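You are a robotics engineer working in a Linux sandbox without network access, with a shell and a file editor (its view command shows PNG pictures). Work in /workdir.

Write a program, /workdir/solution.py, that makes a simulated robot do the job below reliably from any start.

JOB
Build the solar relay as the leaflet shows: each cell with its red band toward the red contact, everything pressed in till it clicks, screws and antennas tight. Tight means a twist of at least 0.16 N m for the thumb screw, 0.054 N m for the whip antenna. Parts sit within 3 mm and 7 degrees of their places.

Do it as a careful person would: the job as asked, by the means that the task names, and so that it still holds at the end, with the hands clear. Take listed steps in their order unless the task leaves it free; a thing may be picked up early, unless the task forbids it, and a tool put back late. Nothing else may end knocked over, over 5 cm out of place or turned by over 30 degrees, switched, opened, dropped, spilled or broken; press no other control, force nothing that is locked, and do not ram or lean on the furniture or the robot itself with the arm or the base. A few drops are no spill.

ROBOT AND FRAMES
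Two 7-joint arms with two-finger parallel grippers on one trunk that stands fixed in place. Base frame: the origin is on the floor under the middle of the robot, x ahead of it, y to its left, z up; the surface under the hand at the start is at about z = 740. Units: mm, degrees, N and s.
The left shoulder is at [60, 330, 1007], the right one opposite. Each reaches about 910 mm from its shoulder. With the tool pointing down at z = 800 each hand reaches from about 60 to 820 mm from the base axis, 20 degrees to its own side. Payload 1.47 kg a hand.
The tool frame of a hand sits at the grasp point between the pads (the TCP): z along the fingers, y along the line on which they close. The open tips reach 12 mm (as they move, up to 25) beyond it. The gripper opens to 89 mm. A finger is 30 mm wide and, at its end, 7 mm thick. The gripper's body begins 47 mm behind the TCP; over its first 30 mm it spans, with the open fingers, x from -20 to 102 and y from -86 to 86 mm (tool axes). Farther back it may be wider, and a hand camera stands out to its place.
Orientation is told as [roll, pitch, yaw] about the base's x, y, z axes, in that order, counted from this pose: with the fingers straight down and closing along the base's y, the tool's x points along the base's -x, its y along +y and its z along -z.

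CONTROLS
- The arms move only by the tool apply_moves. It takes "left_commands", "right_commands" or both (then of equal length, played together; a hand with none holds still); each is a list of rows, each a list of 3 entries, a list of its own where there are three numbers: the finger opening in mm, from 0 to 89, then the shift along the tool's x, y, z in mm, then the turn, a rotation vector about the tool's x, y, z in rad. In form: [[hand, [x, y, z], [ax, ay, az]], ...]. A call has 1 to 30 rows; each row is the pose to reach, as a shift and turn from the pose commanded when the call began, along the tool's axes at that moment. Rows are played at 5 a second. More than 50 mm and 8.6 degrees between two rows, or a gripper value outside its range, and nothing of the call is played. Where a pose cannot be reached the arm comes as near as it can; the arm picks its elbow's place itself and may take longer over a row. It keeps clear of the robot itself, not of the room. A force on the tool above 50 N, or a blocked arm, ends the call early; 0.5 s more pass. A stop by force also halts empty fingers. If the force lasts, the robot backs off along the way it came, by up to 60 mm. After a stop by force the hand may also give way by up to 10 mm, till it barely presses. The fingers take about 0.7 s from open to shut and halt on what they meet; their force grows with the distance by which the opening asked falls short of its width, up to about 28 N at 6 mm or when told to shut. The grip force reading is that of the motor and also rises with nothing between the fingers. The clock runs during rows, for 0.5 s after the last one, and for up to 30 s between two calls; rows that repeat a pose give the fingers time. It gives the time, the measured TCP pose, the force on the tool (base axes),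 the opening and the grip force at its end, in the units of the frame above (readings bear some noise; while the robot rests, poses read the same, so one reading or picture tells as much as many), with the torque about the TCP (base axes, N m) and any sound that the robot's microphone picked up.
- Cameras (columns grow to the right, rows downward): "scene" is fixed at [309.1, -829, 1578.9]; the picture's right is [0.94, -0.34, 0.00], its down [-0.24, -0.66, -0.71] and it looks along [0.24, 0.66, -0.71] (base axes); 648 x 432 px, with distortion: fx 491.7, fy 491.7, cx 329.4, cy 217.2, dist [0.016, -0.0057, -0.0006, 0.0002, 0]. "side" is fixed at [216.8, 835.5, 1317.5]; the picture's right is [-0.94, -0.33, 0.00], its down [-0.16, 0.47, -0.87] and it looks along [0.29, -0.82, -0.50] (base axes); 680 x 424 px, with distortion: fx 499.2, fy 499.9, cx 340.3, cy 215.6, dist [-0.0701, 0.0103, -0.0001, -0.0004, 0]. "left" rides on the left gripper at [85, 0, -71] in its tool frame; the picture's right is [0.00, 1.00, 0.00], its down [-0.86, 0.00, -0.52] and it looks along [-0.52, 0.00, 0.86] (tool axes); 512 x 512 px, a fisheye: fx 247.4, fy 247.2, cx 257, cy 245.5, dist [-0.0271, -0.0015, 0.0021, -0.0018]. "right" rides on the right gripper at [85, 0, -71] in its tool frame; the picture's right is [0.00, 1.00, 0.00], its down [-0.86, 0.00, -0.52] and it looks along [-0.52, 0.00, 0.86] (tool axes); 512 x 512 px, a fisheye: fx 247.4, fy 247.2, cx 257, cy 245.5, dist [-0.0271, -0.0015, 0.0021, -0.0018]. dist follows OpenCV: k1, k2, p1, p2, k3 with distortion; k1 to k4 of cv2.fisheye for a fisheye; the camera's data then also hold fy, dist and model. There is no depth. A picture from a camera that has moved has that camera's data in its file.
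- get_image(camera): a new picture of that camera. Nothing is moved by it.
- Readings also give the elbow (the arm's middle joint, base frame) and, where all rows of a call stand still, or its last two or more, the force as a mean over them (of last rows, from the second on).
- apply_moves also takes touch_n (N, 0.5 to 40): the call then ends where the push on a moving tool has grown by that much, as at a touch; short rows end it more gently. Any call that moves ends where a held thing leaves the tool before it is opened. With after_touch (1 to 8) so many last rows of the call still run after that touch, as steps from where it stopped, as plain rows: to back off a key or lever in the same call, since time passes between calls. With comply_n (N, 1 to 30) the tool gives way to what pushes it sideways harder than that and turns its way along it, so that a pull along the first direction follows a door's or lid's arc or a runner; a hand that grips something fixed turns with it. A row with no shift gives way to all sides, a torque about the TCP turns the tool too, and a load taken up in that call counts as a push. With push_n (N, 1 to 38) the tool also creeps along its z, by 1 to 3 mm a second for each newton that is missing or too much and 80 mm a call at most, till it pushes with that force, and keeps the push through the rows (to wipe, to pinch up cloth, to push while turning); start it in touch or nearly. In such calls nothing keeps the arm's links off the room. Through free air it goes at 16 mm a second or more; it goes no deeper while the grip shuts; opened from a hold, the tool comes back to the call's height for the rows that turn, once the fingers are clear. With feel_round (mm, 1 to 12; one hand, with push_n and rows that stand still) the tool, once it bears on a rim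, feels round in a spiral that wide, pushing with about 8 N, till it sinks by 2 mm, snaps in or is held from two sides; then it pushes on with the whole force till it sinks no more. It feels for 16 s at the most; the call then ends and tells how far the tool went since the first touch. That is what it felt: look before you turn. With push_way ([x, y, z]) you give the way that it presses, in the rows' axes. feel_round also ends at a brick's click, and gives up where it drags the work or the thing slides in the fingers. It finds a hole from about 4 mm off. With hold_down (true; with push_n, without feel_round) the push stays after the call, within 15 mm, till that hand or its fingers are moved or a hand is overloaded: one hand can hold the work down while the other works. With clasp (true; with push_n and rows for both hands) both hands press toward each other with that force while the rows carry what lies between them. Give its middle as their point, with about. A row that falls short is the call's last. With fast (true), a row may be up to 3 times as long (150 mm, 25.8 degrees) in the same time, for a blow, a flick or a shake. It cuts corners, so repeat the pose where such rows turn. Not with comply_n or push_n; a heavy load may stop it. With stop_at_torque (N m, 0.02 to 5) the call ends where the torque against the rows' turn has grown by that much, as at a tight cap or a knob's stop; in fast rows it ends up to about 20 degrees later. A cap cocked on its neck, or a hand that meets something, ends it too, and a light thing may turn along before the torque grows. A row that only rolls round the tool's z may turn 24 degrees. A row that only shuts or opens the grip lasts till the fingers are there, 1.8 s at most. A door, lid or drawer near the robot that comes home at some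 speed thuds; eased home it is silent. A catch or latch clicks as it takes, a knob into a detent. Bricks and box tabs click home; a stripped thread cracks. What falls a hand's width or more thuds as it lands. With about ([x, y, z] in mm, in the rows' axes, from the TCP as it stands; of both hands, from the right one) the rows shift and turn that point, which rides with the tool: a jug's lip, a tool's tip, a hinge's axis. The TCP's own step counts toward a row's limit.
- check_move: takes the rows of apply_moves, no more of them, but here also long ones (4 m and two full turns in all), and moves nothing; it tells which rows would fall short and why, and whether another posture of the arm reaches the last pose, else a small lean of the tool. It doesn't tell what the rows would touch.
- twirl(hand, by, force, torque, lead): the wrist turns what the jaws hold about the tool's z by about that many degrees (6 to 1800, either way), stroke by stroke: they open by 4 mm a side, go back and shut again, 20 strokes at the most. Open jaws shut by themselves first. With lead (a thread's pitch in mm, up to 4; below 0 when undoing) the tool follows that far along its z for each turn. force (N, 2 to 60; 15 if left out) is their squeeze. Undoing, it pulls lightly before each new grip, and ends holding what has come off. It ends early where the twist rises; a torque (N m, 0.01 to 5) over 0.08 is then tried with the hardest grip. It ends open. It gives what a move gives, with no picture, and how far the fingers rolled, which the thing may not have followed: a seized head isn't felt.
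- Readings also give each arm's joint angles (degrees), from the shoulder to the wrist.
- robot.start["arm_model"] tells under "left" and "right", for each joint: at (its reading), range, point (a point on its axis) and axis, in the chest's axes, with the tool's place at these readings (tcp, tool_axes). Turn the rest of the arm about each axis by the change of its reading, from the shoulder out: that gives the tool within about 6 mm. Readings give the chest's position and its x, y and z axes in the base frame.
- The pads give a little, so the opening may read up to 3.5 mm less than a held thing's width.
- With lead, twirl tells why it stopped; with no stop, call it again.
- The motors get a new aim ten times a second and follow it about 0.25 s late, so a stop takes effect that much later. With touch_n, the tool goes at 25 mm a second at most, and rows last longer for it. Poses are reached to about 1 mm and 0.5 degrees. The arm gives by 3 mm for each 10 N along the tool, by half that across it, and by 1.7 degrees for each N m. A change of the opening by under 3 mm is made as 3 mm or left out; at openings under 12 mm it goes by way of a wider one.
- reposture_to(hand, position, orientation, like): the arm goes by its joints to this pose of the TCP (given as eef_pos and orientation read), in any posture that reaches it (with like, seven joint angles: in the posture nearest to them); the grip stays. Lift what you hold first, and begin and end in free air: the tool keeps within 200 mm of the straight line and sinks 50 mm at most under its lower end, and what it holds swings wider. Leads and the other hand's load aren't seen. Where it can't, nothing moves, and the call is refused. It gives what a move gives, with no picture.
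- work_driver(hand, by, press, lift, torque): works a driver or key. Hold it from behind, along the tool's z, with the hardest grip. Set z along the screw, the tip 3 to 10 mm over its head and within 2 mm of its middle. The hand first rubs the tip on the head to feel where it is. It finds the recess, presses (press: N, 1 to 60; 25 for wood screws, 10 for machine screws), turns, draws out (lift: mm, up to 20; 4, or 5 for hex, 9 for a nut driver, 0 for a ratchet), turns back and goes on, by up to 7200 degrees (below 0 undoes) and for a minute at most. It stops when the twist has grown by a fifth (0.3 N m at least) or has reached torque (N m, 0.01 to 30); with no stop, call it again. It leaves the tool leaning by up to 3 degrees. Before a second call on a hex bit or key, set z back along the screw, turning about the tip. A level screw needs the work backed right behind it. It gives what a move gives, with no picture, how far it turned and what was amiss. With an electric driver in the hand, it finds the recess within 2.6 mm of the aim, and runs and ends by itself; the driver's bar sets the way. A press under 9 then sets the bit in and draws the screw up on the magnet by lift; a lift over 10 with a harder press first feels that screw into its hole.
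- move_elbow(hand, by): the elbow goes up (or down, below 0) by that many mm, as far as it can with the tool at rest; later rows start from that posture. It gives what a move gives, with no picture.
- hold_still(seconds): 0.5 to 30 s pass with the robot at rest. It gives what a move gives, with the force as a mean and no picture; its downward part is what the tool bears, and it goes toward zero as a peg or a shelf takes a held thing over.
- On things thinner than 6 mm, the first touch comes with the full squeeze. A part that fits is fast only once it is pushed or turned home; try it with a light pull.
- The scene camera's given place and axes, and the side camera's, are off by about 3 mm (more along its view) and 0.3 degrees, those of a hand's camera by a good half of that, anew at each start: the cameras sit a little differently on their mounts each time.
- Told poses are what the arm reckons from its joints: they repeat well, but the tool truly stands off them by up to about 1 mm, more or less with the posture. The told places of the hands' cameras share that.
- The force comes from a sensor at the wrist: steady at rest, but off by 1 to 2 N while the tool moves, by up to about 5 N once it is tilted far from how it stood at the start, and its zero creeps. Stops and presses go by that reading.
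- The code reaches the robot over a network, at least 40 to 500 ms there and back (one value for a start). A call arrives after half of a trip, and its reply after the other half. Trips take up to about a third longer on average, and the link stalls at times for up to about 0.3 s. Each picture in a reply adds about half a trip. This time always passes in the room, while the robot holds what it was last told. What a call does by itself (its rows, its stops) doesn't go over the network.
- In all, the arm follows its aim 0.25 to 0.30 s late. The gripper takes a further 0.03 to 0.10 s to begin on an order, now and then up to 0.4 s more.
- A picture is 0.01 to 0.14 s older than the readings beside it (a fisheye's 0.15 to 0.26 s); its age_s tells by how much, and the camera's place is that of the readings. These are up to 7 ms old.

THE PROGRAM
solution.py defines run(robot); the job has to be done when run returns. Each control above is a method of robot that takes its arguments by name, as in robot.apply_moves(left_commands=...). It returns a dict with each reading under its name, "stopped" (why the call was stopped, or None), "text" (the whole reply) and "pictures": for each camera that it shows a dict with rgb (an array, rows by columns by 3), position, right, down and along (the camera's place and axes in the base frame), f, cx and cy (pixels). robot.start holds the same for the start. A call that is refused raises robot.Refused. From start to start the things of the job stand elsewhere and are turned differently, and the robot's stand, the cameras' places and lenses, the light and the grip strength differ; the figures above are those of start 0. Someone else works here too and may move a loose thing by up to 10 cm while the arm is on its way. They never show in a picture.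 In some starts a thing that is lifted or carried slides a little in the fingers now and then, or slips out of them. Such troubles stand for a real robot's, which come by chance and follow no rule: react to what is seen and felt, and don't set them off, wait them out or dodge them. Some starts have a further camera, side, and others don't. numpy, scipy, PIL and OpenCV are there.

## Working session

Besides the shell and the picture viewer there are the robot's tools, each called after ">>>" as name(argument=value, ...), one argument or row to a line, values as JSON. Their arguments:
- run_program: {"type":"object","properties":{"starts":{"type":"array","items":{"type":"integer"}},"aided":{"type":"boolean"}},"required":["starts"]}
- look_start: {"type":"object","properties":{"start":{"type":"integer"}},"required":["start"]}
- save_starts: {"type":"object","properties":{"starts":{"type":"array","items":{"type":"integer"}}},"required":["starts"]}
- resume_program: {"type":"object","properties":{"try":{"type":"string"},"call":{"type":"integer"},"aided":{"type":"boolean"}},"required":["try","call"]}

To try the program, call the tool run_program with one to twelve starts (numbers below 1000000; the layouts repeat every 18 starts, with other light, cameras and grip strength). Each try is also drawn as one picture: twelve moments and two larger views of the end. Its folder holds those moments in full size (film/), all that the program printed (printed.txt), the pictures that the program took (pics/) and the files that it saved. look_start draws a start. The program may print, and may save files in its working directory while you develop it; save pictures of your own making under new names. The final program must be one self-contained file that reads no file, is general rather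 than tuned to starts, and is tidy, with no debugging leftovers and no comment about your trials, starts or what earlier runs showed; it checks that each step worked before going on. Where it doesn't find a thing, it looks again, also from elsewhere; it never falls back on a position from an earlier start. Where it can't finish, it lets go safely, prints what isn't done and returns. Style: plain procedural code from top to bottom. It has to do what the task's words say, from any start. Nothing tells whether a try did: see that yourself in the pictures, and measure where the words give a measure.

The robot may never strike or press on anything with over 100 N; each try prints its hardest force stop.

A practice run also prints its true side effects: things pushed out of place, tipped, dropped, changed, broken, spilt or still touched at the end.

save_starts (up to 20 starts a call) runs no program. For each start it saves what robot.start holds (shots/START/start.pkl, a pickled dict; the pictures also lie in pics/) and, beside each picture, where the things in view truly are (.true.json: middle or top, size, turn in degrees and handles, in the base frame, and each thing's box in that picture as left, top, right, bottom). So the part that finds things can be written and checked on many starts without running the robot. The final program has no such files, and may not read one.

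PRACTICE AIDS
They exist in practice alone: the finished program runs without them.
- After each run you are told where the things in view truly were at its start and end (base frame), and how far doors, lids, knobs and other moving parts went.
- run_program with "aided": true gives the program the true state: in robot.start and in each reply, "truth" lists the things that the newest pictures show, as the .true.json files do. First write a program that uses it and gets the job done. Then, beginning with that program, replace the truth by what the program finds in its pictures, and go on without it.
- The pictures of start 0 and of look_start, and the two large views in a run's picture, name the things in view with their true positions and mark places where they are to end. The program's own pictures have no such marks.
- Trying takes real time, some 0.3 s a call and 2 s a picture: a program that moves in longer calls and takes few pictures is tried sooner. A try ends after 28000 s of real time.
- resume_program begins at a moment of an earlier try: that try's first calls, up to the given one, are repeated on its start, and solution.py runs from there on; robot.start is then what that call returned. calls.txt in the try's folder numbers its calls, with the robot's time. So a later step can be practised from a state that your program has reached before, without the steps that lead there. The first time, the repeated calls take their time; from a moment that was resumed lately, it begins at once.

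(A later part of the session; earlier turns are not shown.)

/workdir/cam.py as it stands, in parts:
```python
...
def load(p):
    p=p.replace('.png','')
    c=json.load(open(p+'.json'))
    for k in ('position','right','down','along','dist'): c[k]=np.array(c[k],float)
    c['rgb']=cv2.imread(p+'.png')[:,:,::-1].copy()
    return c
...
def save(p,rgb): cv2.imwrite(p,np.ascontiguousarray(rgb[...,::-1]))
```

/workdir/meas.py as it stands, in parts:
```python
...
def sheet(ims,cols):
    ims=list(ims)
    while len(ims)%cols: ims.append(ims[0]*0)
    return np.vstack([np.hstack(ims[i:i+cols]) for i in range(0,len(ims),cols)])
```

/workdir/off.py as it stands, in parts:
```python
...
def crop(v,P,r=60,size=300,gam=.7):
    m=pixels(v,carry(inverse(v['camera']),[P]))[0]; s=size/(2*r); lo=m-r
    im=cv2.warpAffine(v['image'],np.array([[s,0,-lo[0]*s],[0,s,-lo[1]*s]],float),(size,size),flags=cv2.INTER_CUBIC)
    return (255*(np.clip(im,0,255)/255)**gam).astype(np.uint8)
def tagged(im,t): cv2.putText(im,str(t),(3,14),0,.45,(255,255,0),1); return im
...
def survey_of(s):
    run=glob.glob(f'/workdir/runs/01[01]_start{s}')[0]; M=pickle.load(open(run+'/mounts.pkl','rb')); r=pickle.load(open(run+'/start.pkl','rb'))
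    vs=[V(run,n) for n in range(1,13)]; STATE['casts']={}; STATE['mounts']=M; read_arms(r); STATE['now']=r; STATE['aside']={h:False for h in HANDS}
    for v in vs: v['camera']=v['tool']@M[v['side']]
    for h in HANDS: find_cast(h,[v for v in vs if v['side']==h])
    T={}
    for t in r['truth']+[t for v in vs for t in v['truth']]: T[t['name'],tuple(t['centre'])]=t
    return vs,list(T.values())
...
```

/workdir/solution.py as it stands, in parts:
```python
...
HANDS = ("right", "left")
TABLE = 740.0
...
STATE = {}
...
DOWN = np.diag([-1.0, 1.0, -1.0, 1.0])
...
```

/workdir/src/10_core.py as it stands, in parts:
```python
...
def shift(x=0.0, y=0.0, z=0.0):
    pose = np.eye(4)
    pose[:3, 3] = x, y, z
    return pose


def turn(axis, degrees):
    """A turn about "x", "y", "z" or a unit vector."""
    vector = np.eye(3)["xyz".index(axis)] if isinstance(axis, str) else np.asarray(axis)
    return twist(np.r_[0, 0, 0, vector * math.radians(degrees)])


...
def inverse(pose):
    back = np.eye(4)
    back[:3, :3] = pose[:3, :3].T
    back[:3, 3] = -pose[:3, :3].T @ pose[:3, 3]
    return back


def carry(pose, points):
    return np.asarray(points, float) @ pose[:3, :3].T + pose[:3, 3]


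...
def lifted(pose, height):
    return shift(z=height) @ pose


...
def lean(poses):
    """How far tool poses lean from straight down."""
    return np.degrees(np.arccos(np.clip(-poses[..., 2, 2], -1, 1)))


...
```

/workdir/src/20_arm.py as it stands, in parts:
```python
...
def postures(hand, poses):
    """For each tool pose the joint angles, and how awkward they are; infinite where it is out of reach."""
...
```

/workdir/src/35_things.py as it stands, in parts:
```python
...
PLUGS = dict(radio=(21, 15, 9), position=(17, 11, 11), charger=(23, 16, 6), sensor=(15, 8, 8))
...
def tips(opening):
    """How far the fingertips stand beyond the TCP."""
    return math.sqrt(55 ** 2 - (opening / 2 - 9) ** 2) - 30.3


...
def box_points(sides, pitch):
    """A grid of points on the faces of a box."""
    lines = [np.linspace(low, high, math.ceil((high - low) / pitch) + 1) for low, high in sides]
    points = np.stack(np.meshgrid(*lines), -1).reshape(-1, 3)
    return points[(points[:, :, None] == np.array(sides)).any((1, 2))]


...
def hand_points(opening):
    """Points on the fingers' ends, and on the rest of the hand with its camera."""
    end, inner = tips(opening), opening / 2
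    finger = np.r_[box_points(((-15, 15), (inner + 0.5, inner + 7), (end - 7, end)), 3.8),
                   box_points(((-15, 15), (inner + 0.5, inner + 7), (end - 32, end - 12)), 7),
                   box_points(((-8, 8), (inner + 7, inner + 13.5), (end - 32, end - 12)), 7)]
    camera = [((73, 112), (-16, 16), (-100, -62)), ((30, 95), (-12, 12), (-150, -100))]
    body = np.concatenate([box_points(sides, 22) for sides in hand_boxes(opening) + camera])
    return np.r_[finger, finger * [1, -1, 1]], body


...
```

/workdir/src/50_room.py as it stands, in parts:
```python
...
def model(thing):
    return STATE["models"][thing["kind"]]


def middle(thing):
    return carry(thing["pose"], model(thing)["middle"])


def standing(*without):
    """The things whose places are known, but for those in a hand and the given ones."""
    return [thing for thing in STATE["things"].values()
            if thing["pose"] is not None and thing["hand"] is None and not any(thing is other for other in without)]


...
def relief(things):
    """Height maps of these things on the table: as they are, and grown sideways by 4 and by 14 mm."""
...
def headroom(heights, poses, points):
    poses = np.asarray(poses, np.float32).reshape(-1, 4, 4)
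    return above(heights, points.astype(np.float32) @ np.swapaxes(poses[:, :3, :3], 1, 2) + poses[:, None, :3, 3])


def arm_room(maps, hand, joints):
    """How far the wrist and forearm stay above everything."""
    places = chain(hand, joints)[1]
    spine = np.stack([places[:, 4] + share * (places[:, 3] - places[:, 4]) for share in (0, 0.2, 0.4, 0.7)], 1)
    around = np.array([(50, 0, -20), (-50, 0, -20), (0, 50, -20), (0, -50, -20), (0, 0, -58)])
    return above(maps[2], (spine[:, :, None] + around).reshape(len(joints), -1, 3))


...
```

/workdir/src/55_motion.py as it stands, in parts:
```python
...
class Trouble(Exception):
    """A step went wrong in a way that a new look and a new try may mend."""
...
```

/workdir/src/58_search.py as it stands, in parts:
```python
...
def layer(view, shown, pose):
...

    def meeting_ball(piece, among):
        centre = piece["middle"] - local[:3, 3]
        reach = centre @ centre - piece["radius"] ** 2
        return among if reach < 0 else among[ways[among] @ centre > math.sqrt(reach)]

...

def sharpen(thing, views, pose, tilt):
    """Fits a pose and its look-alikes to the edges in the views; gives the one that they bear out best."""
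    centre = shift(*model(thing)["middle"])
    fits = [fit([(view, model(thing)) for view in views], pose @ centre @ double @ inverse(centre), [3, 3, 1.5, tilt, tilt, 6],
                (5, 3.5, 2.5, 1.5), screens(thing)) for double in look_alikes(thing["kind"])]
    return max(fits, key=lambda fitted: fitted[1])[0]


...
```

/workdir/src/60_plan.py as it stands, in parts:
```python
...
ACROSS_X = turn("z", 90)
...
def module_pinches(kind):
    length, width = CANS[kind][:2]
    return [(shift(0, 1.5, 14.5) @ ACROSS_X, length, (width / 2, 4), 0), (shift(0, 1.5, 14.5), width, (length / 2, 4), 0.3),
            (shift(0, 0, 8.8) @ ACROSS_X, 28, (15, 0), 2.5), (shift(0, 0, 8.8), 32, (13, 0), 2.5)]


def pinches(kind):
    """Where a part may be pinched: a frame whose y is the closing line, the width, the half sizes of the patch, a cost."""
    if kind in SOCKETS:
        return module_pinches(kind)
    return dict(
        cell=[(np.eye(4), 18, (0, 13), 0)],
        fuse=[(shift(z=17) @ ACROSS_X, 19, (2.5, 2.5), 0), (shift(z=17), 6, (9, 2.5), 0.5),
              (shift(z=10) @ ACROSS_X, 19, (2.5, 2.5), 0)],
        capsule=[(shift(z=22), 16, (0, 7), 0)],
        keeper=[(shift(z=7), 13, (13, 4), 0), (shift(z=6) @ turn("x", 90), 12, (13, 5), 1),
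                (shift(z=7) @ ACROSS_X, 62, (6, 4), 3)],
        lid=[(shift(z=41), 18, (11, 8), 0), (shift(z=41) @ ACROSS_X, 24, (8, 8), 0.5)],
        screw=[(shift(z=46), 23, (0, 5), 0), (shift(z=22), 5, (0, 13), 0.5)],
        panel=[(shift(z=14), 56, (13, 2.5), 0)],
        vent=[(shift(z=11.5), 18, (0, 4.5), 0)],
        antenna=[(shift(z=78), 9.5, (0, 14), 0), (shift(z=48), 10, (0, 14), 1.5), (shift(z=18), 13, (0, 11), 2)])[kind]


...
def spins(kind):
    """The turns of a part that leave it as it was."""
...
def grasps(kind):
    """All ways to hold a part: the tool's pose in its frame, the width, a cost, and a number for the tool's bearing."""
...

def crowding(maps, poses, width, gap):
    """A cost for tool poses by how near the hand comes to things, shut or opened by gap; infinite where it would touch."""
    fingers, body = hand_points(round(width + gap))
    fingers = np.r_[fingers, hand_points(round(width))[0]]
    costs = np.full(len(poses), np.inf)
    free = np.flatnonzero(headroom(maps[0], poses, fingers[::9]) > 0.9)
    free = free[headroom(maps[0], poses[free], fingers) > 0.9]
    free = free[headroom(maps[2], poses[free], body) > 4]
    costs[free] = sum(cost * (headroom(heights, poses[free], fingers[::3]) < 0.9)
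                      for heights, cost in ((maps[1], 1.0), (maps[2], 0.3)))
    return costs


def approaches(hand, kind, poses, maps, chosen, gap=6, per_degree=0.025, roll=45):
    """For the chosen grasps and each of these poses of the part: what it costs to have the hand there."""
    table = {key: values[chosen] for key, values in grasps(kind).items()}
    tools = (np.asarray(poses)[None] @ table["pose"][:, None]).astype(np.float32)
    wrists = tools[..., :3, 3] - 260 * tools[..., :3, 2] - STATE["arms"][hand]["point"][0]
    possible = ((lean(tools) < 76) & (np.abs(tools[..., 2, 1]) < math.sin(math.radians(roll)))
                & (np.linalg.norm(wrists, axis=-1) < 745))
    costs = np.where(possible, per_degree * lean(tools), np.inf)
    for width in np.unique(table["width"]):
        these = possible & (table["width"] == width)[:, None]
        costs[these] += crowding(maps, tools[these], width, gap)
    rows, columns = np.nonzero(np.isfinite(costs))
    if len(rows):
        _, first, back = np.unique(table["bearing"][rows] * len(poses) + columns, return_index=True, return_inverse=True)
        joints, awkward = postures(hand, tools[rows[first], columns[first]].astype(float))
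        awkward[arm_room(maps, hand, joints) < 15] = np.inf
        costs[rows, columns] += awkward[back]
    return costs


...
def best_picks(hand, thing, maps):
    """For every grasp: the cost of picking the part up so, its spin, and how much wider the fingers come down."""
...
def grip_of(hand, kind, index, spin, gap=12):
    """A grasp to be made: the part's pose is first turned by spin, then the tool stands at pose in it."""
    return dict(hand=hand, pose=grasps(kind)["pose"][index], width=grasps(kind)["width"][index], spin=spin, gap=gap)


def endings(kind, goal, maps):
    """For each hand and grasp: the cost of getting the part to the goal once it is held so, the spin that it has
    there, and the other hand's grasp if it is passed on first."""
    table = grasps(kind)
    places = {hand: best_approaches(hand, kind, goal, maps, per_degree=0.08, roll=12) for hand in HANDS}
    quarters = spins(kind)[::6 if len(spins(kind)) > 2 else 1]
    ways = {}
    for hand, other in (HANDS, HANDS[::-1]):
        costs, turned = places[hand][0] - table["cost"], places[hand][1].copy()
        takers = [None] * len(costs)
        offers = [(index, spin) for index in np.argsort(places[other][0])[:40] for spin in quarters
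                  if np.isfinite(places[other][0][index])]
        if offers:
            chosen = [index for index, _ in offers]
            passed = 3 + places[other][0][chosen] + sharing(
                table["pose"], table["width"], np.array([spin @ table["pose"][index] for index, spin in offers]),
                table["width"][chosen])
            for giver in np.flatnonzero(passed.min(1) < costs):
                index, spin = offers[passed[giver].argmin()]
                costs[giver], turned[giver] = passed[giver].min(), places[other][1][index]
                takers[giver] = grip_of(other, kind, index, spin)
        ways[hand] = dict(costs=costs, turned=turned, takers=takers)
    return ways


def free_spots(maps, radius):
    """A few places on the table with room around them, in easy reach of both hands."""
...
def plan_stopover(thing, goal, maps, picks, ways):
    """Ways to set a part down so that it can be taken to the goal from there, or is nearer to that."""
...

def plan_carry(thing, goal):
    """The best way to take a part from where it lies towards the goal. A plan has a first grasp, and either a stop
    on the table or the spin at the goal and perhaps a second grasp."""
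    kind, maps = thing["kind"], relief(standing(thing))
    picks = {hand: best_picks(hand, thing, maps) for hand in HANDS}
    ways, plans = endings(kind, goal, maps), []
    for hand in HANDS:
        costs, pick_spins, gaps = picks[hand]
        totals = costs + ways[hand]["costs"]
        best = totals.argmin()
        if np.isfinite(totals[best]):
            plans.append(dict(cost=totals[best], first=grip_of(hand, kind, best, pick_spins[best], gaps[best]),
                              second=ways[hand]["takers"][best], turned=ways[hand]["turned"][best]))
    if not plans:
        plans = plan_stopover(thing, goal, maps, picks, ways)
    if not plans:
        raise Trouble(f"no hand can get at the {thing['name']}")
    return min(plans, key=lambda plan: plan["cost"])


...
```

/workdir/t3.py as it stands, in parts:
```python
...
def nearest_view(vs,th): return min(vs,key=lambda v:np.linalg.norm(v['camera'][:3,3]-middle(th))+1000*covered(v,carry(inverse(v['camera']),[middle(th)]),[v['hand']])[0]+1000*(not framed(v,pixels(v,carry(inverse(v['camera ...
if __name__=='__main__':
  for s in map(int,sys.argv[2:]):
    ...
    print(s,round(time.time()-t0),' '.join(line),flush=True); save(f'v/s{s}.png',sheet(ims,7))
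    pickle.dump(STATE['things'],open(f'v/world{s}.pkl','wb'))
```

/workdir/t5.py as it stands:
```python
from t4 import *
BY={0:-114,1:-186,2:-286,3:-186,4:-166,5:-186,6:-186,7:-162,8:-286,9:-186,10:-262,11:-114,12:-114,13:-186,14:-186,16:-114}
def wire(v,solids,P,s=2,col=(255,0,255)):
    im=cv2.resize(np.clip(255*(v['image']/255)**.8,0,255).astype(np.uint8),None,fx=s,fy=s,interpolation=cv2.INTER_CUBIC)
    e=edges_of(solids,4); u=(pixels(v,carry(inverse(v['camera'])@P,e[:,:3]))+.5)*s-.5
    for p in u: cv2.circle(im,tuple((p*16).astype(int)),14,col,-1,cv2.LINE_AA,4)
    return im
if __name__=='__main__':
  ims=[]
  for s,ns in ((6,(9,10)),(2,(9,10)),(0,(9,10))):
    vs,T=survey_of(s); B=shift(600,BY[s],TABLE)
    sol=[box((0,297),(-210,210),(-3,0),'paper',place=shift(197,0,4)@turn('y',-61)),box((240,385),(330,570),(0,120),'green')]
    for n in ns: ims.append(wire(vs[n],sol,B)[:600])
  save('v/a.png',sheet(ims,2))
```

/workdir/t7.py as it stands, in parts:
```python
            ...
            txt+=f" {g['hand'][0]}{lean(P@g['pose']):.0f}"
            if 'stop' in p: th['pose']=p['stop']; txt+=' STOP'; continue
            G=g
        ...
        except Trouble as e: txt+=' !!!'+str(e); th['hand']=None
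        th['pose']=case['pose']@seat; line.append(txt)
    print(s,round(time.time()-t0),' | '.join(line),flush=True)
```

```bash
cd /workdir && export OMP_NUM_THREADS=1 OPENBLAS_NUM_THREADS=1 && cat > t8.py <<'E'
from t5 import *
from t3 import nearest_view
def why(s,name):
    vs,T=survey_of(s); STATE['things']=W=pickle.load(open(f'v/world{s}.pkl','rb')); th=W[name]; kind=th['kind']; maps=relief(standing(th)); G=grasps(kind)
    tools=((th['pose']@spins(kind))[None]@G['pose'][:,None]).reshape(-1,4,4); wd=np.repeat(G['width'],len(spins(kind)))
    out=f"{s} {name} at {middle(th).round(1)} z{th['pose'][:3,2].round(2)} x{th['pose'][:3,0].round(2)}"
    ok=(lean(tools)<76)&(np.abs(tools[:,2,1])<.7); tools,wd=tools[ok],wd[ok]; c=np.zeros(len(tools))
    for w in np.unique(wd): c[wd==w]=crowding(maps,tools[wd==w],w,6)
    out+=f" lean-ok {ok.sum()} free {np.isfinite(c).sum()}"
    for h in HANDS:
        j,a=postures(h,tools); r=arm_room(maps,h,j)>15; f=np.isfinite(a)
        out+=f" | {h} ik {f.sum()} (lean>={lean(tools[f]).min(initial=99):.0f}) room {(f&r).sum()} both {(f&r&np.isfinite(c)).sum()}"
    print(out); return tagged(crop(nearest_view(vs,th),middle(th),90,330),f'{s} {name}')
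if __name__=='__main__':
    ims=[why(int(a.split(':')[0]),a.split(':')[1]) for a in sys.argv[1:]]
    save('v/a.png',sheet(ims,5))
E
python t8.py 1:fuse0 2:fuse0 8:fuse0 2:screw0 2:screw1 3:sensor0 5:panel0 7:panel0 8:panel0 10:panel0 7:screw1 16:cell1 8:screw1 4:position0 14:cell1
```

```text
1 fuse0 at [ 588.7 -243.2  742.3] z[0.72 0.69 0.  ] x[-0.69  0.72 -0.  ] lean-ok 1200 free 0 | right ik 960 (lean>=0) room 960 both 0 | left ik 0 (lean>=99) room 0 both 0
2 fuse0 at [543.1 -44.3 749.4] z[ 0.29 -0.96 -0.  ] x[0.96 0.29 0.  ] lean-ok 1200 free 24 | right ik 1200 (lean>=0) room 1200 both 24 | left ik 810 (lean>=0) room 810 both 16
8 fuse0 at [ 433.9 -149.3  749. ] z[ 0.96 -0.27 -0.  ] x[0.27 0.96 0.  ] lean-ok 1200 free 0 | right ik 1160 (lean>=0) room 1160 both 0 | left ik 820 (lean>=0) room 820 both 0
2 screw0 at [ 867.2 -601.2  751.2] z[-0.74 -0.68 -0.  ] x[ 0.68 -0.74 -0.  ] lean-ok 4570 free 324 | right ik 238 (lean>=32) room 238 both 0 | left ik 0 (lean>=99) room 0 both 0
2 screw1 at [ 747.4 -498.9  750.3] z[-0.47  0.8   0.38] x[-0.66 -0.03 -0.75] lean-ok 4942 free 0 | right ik 2196 (lean>=6) room 2196 both 0 | left ik 0 (lean>=99) room 0 both 0
3 sensor0 at [863.1 117.8 749.3] z[-0. -0.  1.] x[ 0.62 -0.78 -0.  ] lean-ok 1421 free 1 | right ik 0 (lean>=99) room 0 both 0 | left ik 182 (lean>=40) room 182 both 0
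5 panel0 at [832.7  97.  749.5] z[0. 0. 1.] x[-1.   0.1  0. ] lean-ok 594 free 0 | right ik 0 (lean>=99) room 0 both 0 | left ik 212 (lean>=20) room 212 both 0
7 panel0 at [ 729.8 -134.4  748.1] z[ 0. -0.  1.] x[-0.06 -1.   -0.  ] lean-ok 594 free 74 | right ik 360 (lean>=0) room 360 both 72 | left ik 0 (lean>=99) room 0 both 0
8 panel0 at [780.8  31.  746.5] z[-0.  0.  1.] x[-0.13 -0.99  0.  ] lean-ok 594 free 37 | right ik 45 (lean>=50) room 45 both 0 | left ik 0 (lean>=99) room 0 both 0
10 panel0 at [858.6   1.1 746.6] z[-0.   -0.01  1.  ] x[ 1.   -0.04  0.  ] lean-ok 594 free 0 | right ik 90 (lean>=50) room 90 both 0 | left ik 106 (lean>=40) room 106 both 0
7 screw1 at [ 740.7 -338.6  758.3] z[-0.72  0.7   0.03] x[ 0.02 -0.02  1.  ] lean-ok 4570 free 15 | right ik 2157 (lean>=2) room 2157 both 0 | left ik 0 (lean>=99) room 0 both 0
16 cell1 at [775.2 327.5 749.4] z[ 0.08  1.   -0.  ] x[-1.    0.08  0.  ] lean-ok 2220 free 0 | right ik 0 (lean>=99) room 0 both 0 | left ik 1054 (lean>=0) room 1054 both 0
8 screw1 at [ 794.  -567.3  752.3] z[0.09 1.   0.  ] x[-1.    0.09  0.  ] lean-ok 4570 free 105 | right ik 960 (lean>=15) room 960 both 8 | left ik 0 (lean>=99) room 0 both 0
4 position0 at [781.6 136.7 749.7] z[0. 0. 1.] x[-0.84  0.55  0.  ] lean-ok 1424 free 63 | right ik 152 (lean>=40) room 152 both 1 | left ik 535 (lean>=10) room 535 both 47
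14 cell1 at [738.3 117.5 748.8] z[-0.42  0.91 -0.  ] x[-0.91 -0.42  0.  ] lean-ok 2220 free 86 | right ik 262 (lean>=30) room 262 both 0 | left ik 1033 (lean>=0) room 1033 both 56
```

View /workdir/v/a.png

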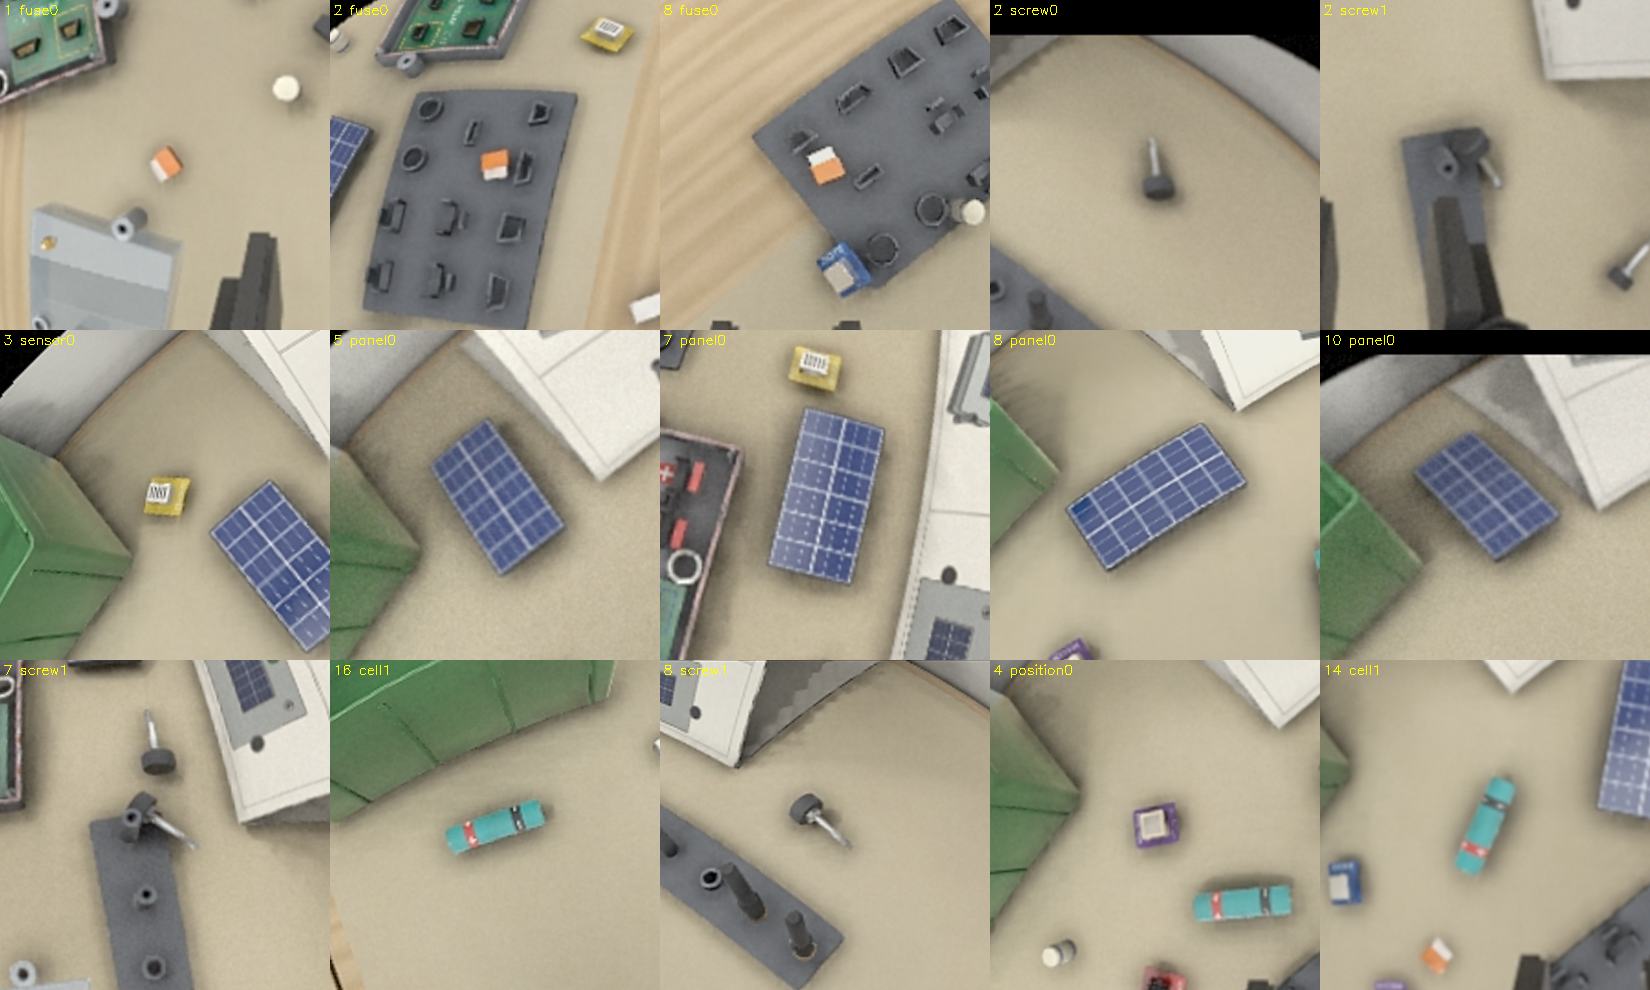

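```bash
cd /workdir && export OMP_NUM_THREADS=1 OPENBLAS_NUM_THREADS=1 && python - <<'E'
p='src/60_plan.py'; s=open(p).read()
s=s.replace('''            (shift(0, 0, 8.8) @ ACROSS_X, 28, (15, 0), 2.5), (shift(0, 0, 8.8), 32, (13, 0), 2.5)]''',
'''            (shift(0, 0, 8.8) @ ACROSS_X, 28, (15, 0), 2.5), (shift(0, 0, 8.8), 32, (13, 0), 2.5),
            (shift(z=3.5), PLUGS[kind][2], (6, 3), 2)]''')
s=s.replace('''        screw=[(shift(z=46), 23, (0, 5), 0), (shift(z=22), 5, (0, 13), 0.5)],''','''        screw=[(shift(z=46), 23, (0, 5), 0), (shift(z=22), 5, (0, 13), 0.5), (shift(z=9), 5, (0, 8), 2.5)],''')
a=s.index('def crowding'); b=s.index('def approaches')
s=s[:a]+'''def crowding(maps, poses, width, gap):
    """A cost for tool poses by how near the hand comes to things, shut or opened by gap; infinite where it would touch."""
    fingers, body = hand_points(round(width + gap))
    fingers = np.r_[fingers, hand_points(round(width))[0]]
    costs = np.full(len(poses), np.inf)
    free = np.flatnonzero(headroom(maps[0], poses, fingers[::9]) > 0.3)
    free = free[headroom(maps[1], poses[free], body[::7]) > 4]
    free = free[headroom(maps[0], poses[free], fingers) > 0.3]
    free = free[headroom(maps[1], poses[free], body) > 4]
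    costs[free] = sum(cost * (headroom(maps[level], poses[free], points[::3]) < least) for level, points, least, cost in
                      ((0, fingers, 1.2, 0.7), (1, fingers, 0.3, 1.0), (2, fingers, 0.3, 0.3), (2, body, 4, 3.0)))
    return costs


'''+s[b:]
s=s.replace('''    costs = np.where(possible, per_degree * lean(tools), np.inf)''','''    costs = np.where(possible, lean(tools) / 40 + (lean(tools) / easy_lean) ** 2, np.inf)''')
s=s.replace('gap=6, per_degree=0.025, roll=45','gap=6, easy_lean=90, roll=45').replace('per_degree=0.08, roll=12','easy_lean=10, roll=12')
a=s.index('def plan_carry'); b=s.index('def meeting')
s=s[:a]+'''def rough_grasps(thing):
    """Tool poses whose pads would close on a part, square to it or not: poses, widths and costs."""
    part = model(thing)
    points = carry(thing["pose"], np.r_[part["skin"]["points"][::2], part["edges"][:, :3]])
    sizes = np.ptp(part["corners"], axis=0)
    places = np.arange(-4, 5) * max(11, sizes.max() / 9 - 2)
    poses, widths, costs = [], [], []
    for place in places[np.abs(places) < sizes.max() / 2 - 7]:
        centre = shift(*carry(thing["pose"], part["middle"] + place * np.eye(3)[sizes.argmax()]))
        for yaw, pitch, roll in itertools.product(range(0, 360, 15), (0, 15, 30, 42, 54, 66), (0, -9, 9)):
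            frame = centre @ turn("z", yaw) @ turn("y", pitch) @ turn("x", roll) @ DOWN
            x, y, z = carry(inverse(frame), points).T
            for offset, depth in itertools.product((0, -7, 7), (-3, 0, 2.2, 4.5, 7)):
                swept, held_fast = (np.abs(x - offset) < 16.5) & (z < depth + 1), (np.abs(x - offset) < 16.5) & (z < depth - 3)
                if held_fast.sum() < 8:
                    continue
                low, high = y[swept].min(), y[swept].max()
                if 4 < high - low < 80 and y[held_fast].min() < low + 0.8 and y[held_fast].max() > high - 0.8:
                    askew = abs(x[swept & (y < low + 0.8)].mean() - x[swept & (y > high - 0.8)].mean())
                    poses.append(frame @ shift(offset, (low + high) / 2, depth - tips(high - low)))
                    widths.append(2 * math.ceil((high - low) / 2))
                    costs.append(askew / 10 + abs(roll) / 8 + pitch / 40 + abs(place) / 25 + abs(offset) / 10 - depth / 4)
    return np.array(poses).reshape(-1, 4, 4), np.array(widths), np.array(costs)


def plan_rescue(thing, maps):
    """A way to pinch a part that lies awkwardly, and to set it down in the open as it lay."""
    poses, widths, costs = rough_grasps(thing)
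    for width in np.unique(widths):
        costs[widths == width] += crowding(maps, poses[widths == width], width, 7)
    free = np.flatnonzero(np.isfinite(costs))
    low = carry(thing["pose"], model(thing)["corners"])[:, 2].min()
    moves = np.array([shift(x, y, TABLE - low) @ turn("z", yaw) @ shift(*-middle(thing)[:2])
                      for x, y in free_spots(maps, model(thing)["radius"]) for yaw in range(0, 360, 30)])
    plans = []
    for hand in HANDS if len(free) and len(moves) else ():
        totals = costs[free] + reach_costs(hand, poses[free], maps)
        for rank in np.argsort(totals)[:min(6, np.isfinite(totals).sum())]:
            index = free[rank]
            ends = lifted(moves @ poses[index], max(0, low - TABLE))
            onward = reach_costs(hand, ends, maps) + crowding(maps, ends, widths[index], 14) + np.arange(len(ends)) / 30
            grip = dict(hand=hand, pose=inverse(thing["pose"]) @ poses[index], width=widths[index], spin=np.eye(4), gap=7, rough=True)
            plans.append(dict(cost=20 + totals[rank] + onward.min(), first=grip, stop=moves[onward.argmin()] @ thing["pose"]))
    return [plan for plan in plans if np.isfinite(plan["cost"])]


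def plan_carry(thing, goal):
    """The best way to take a part from where it lies towards the goal. A plan has a first grasp, and either a stop
    on the table or the spin at the goal and perhaps a second grasp."""
    kind, maps = thing["kind"], relief(standing(thing))
    picks = {hand: best_picks(hand, thing, maps) for hand in HANDS}
    ways, plans = endings(kind, goal, maps), []
    for hand in HANDS:
        costs, pick_spins, gaps = picks[hand]
        totals = costs + ways[hand]["costs"]
        best = totals.argmin()
        if np.isfinite(totals[best]):
            plans.append(dict(cost=totals[best], first=grip_of(hand, kind, best, pick_spins[best], gaps[best]),
                              second=ways[hand]["takers"][best], turned=ways[hand]["turned"][best]))
    if all(plan["cost"] > 6 for plan in plans):
        plans += plan_stopover(thing, goal, maps, picks, ways)
    plans = plans or plan_rescue(thing, maps)
    if not plans:
        raise Trouble(f"no hand can get at the {thing['name']}")
    return min(plans, key=lambda plan: plan["cost"])


'''+s[b:]
s=s.replace('''def approaches(hand''','''def reach_costs(hand, poses, maps):
    joints, costs = postures(hand, poses)
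    return np.where(arm_room(maps, hand, joints) > 15, costs, np.inf)


def approaches(hand''')
s=s.replace('''        joints, awkward = postures(hand, tools[rows[first], columns[first]].astype(float))
        awkward[arm_room(maps, hand, joints) < 15] = np.inf
        costs[rows, columns] += awkward[back]
''','''        costs[rows, columns] += reach_costs(hand, tools[rows[first], columns[first]].astype(float), maps)[back]
''')
open(p,'w').write(s)
p='src/35_things.py'; s=open(p).read()
s=s.replace('body = np.concatenate([box_points(sides, 22) for','body = np.concatenate([box_points(sides, 15) for')
open(p,'w').write(s)
p='t7.py'; s=open(p).read()
s=s.replace("txt+=' STOP'","txt+=' ROUGH' if g.get('rough') else ' STOP'")
s=s.replace("        try:\n","        th['pose']=grounded(th,th['pose'])\n        try:\n",1)
s=s.replace("line.append(txt)","line+=[txt] if not txt.split('(')[-1] in('0)','1)','2)') or 'STOP' in txt or 'ROU' in txt else []")
open(p,'w').write(s)
p='src/58_search.py'; s=open(p).read()
s=s.replace('''def sharpen(''','''def grounded(thing, pose):
    """The pose raised or lowered a little, so that the thing rests on what is under it."""
    ground = cv2.erode(relief(standing(thing))[0], np.ones((5, 5), np.uint8))
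    gap = headroom(ground, pose, np.r_[model(thing)["corners"], model(thing)["edges"][:, :3]])[0]
    return lifted(pose, -gap) if abs(gap) < 3.5 else pose


def sharpen(''')
open(p,'w').write(s)
E
(python t7.py 0 1 2 3 4 5 6 7 > v/o1.txt 2>&1 & python t7.py 8 9 10 11 12 13 14 16 > v/o2.txt 2>&1; wait); cat v/o1.txt v/o2.txt
```

```text
0 27 cha l0(4) | fus r0>l/10(9) | cap l10/10(3) | scr r0>l(4) | scr r10 STOP l0>r(4) | ven r10/10(3)
1 19 fus r0>l(9) | cel r10/10(3) | scr r0>l(4) | scr r4>l(5)
2 23 rad r10/11(3) | cha l10 STOP r0(0) | fus r0 ROUGH l0>r/10(9) | cel r0(3) | scr r41 STOP l0>r(4) | scr r9 STOP l0>r(4)
3 23 sen l54 ROUGH r0(0) | fus l0>r/10(9) | kee l10/10(3) | scr l0>r(4) | scr r0>l(4)
4 26 pos l10 STOP r0(0) | sen l10/10(3) | fus l0>r/10(9) | scr r0>l(4) | scr l15>r(6) | ven r40 STOP r0(1)
5 22 cha r10/10(3) | fus r0>l/10(9) | cap l10/10(3) | scr r31>l/10(10) | scr l18>r(5) | pan l30 STOP r0(0)
6 28 rad r10/10(4) | cha l0 STOP r0(0) | fus r0>l/10(9) | cap r10/10(3) | scr r0>l(4) | scr r18 STOP l0>r(4) | pan l20/20(5) | ven r30 STOP r0(1)
7 29 cha r10/10(3) | fus l10>r/10(10) | cel l10/10(3) | cap l0 STOP r0(1) | kee l10/10(6) | scr r15>l(5) | scr r2 STOP l0>r(4) | pan r10/10(8)
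8 31 pos l0 STOP r0(0) | fus r20 STOP l0>r/10(9) | scr r15 STOP l0>r(4) | scr r18 STOP l0>r(4) | pan r31 ROUGH r0(0)
9 22 pos l10/11(3) | cha l10/11(3) | fus r0>l/9(9) | cel l18/9(3) | scr r10>l/9(7) | scr r10>l(8)
10 22 fus l0>r(9) | scr l30>r(5) | scr r15>l(5) | pan r54 ROUGH r0(0)
11 22 sen l10/10(4) | fus l0>r(11) | scr r0>l(4) | scr r0 STOP l0>r(4)
12 21 pos l30 STOP r0(0) | fus l0 STOP r0>l/10(9) | cel l10/10(3) | scr l15>r(5) | scr r0>l(4)
13 24 cha l10/10(3) | sen r10/10(3) | fus l0>r/10(9) | kee l0 STOP r0(0) | scr r15 STOP l0>r(4) | scr r0>l(4) | pan l10/10(3)
14 24 rad l10 STOP r0(0) | fus l0>r(9) | cel l18/10(4) | scr l15>r(5) | scr r0>l(4)
16 22 fus r0>l/10(9) | cel l15(5) | cap r0>l(6) | kee l10/10(6) | scr r0>l(4) | scr r0>l(4)
```

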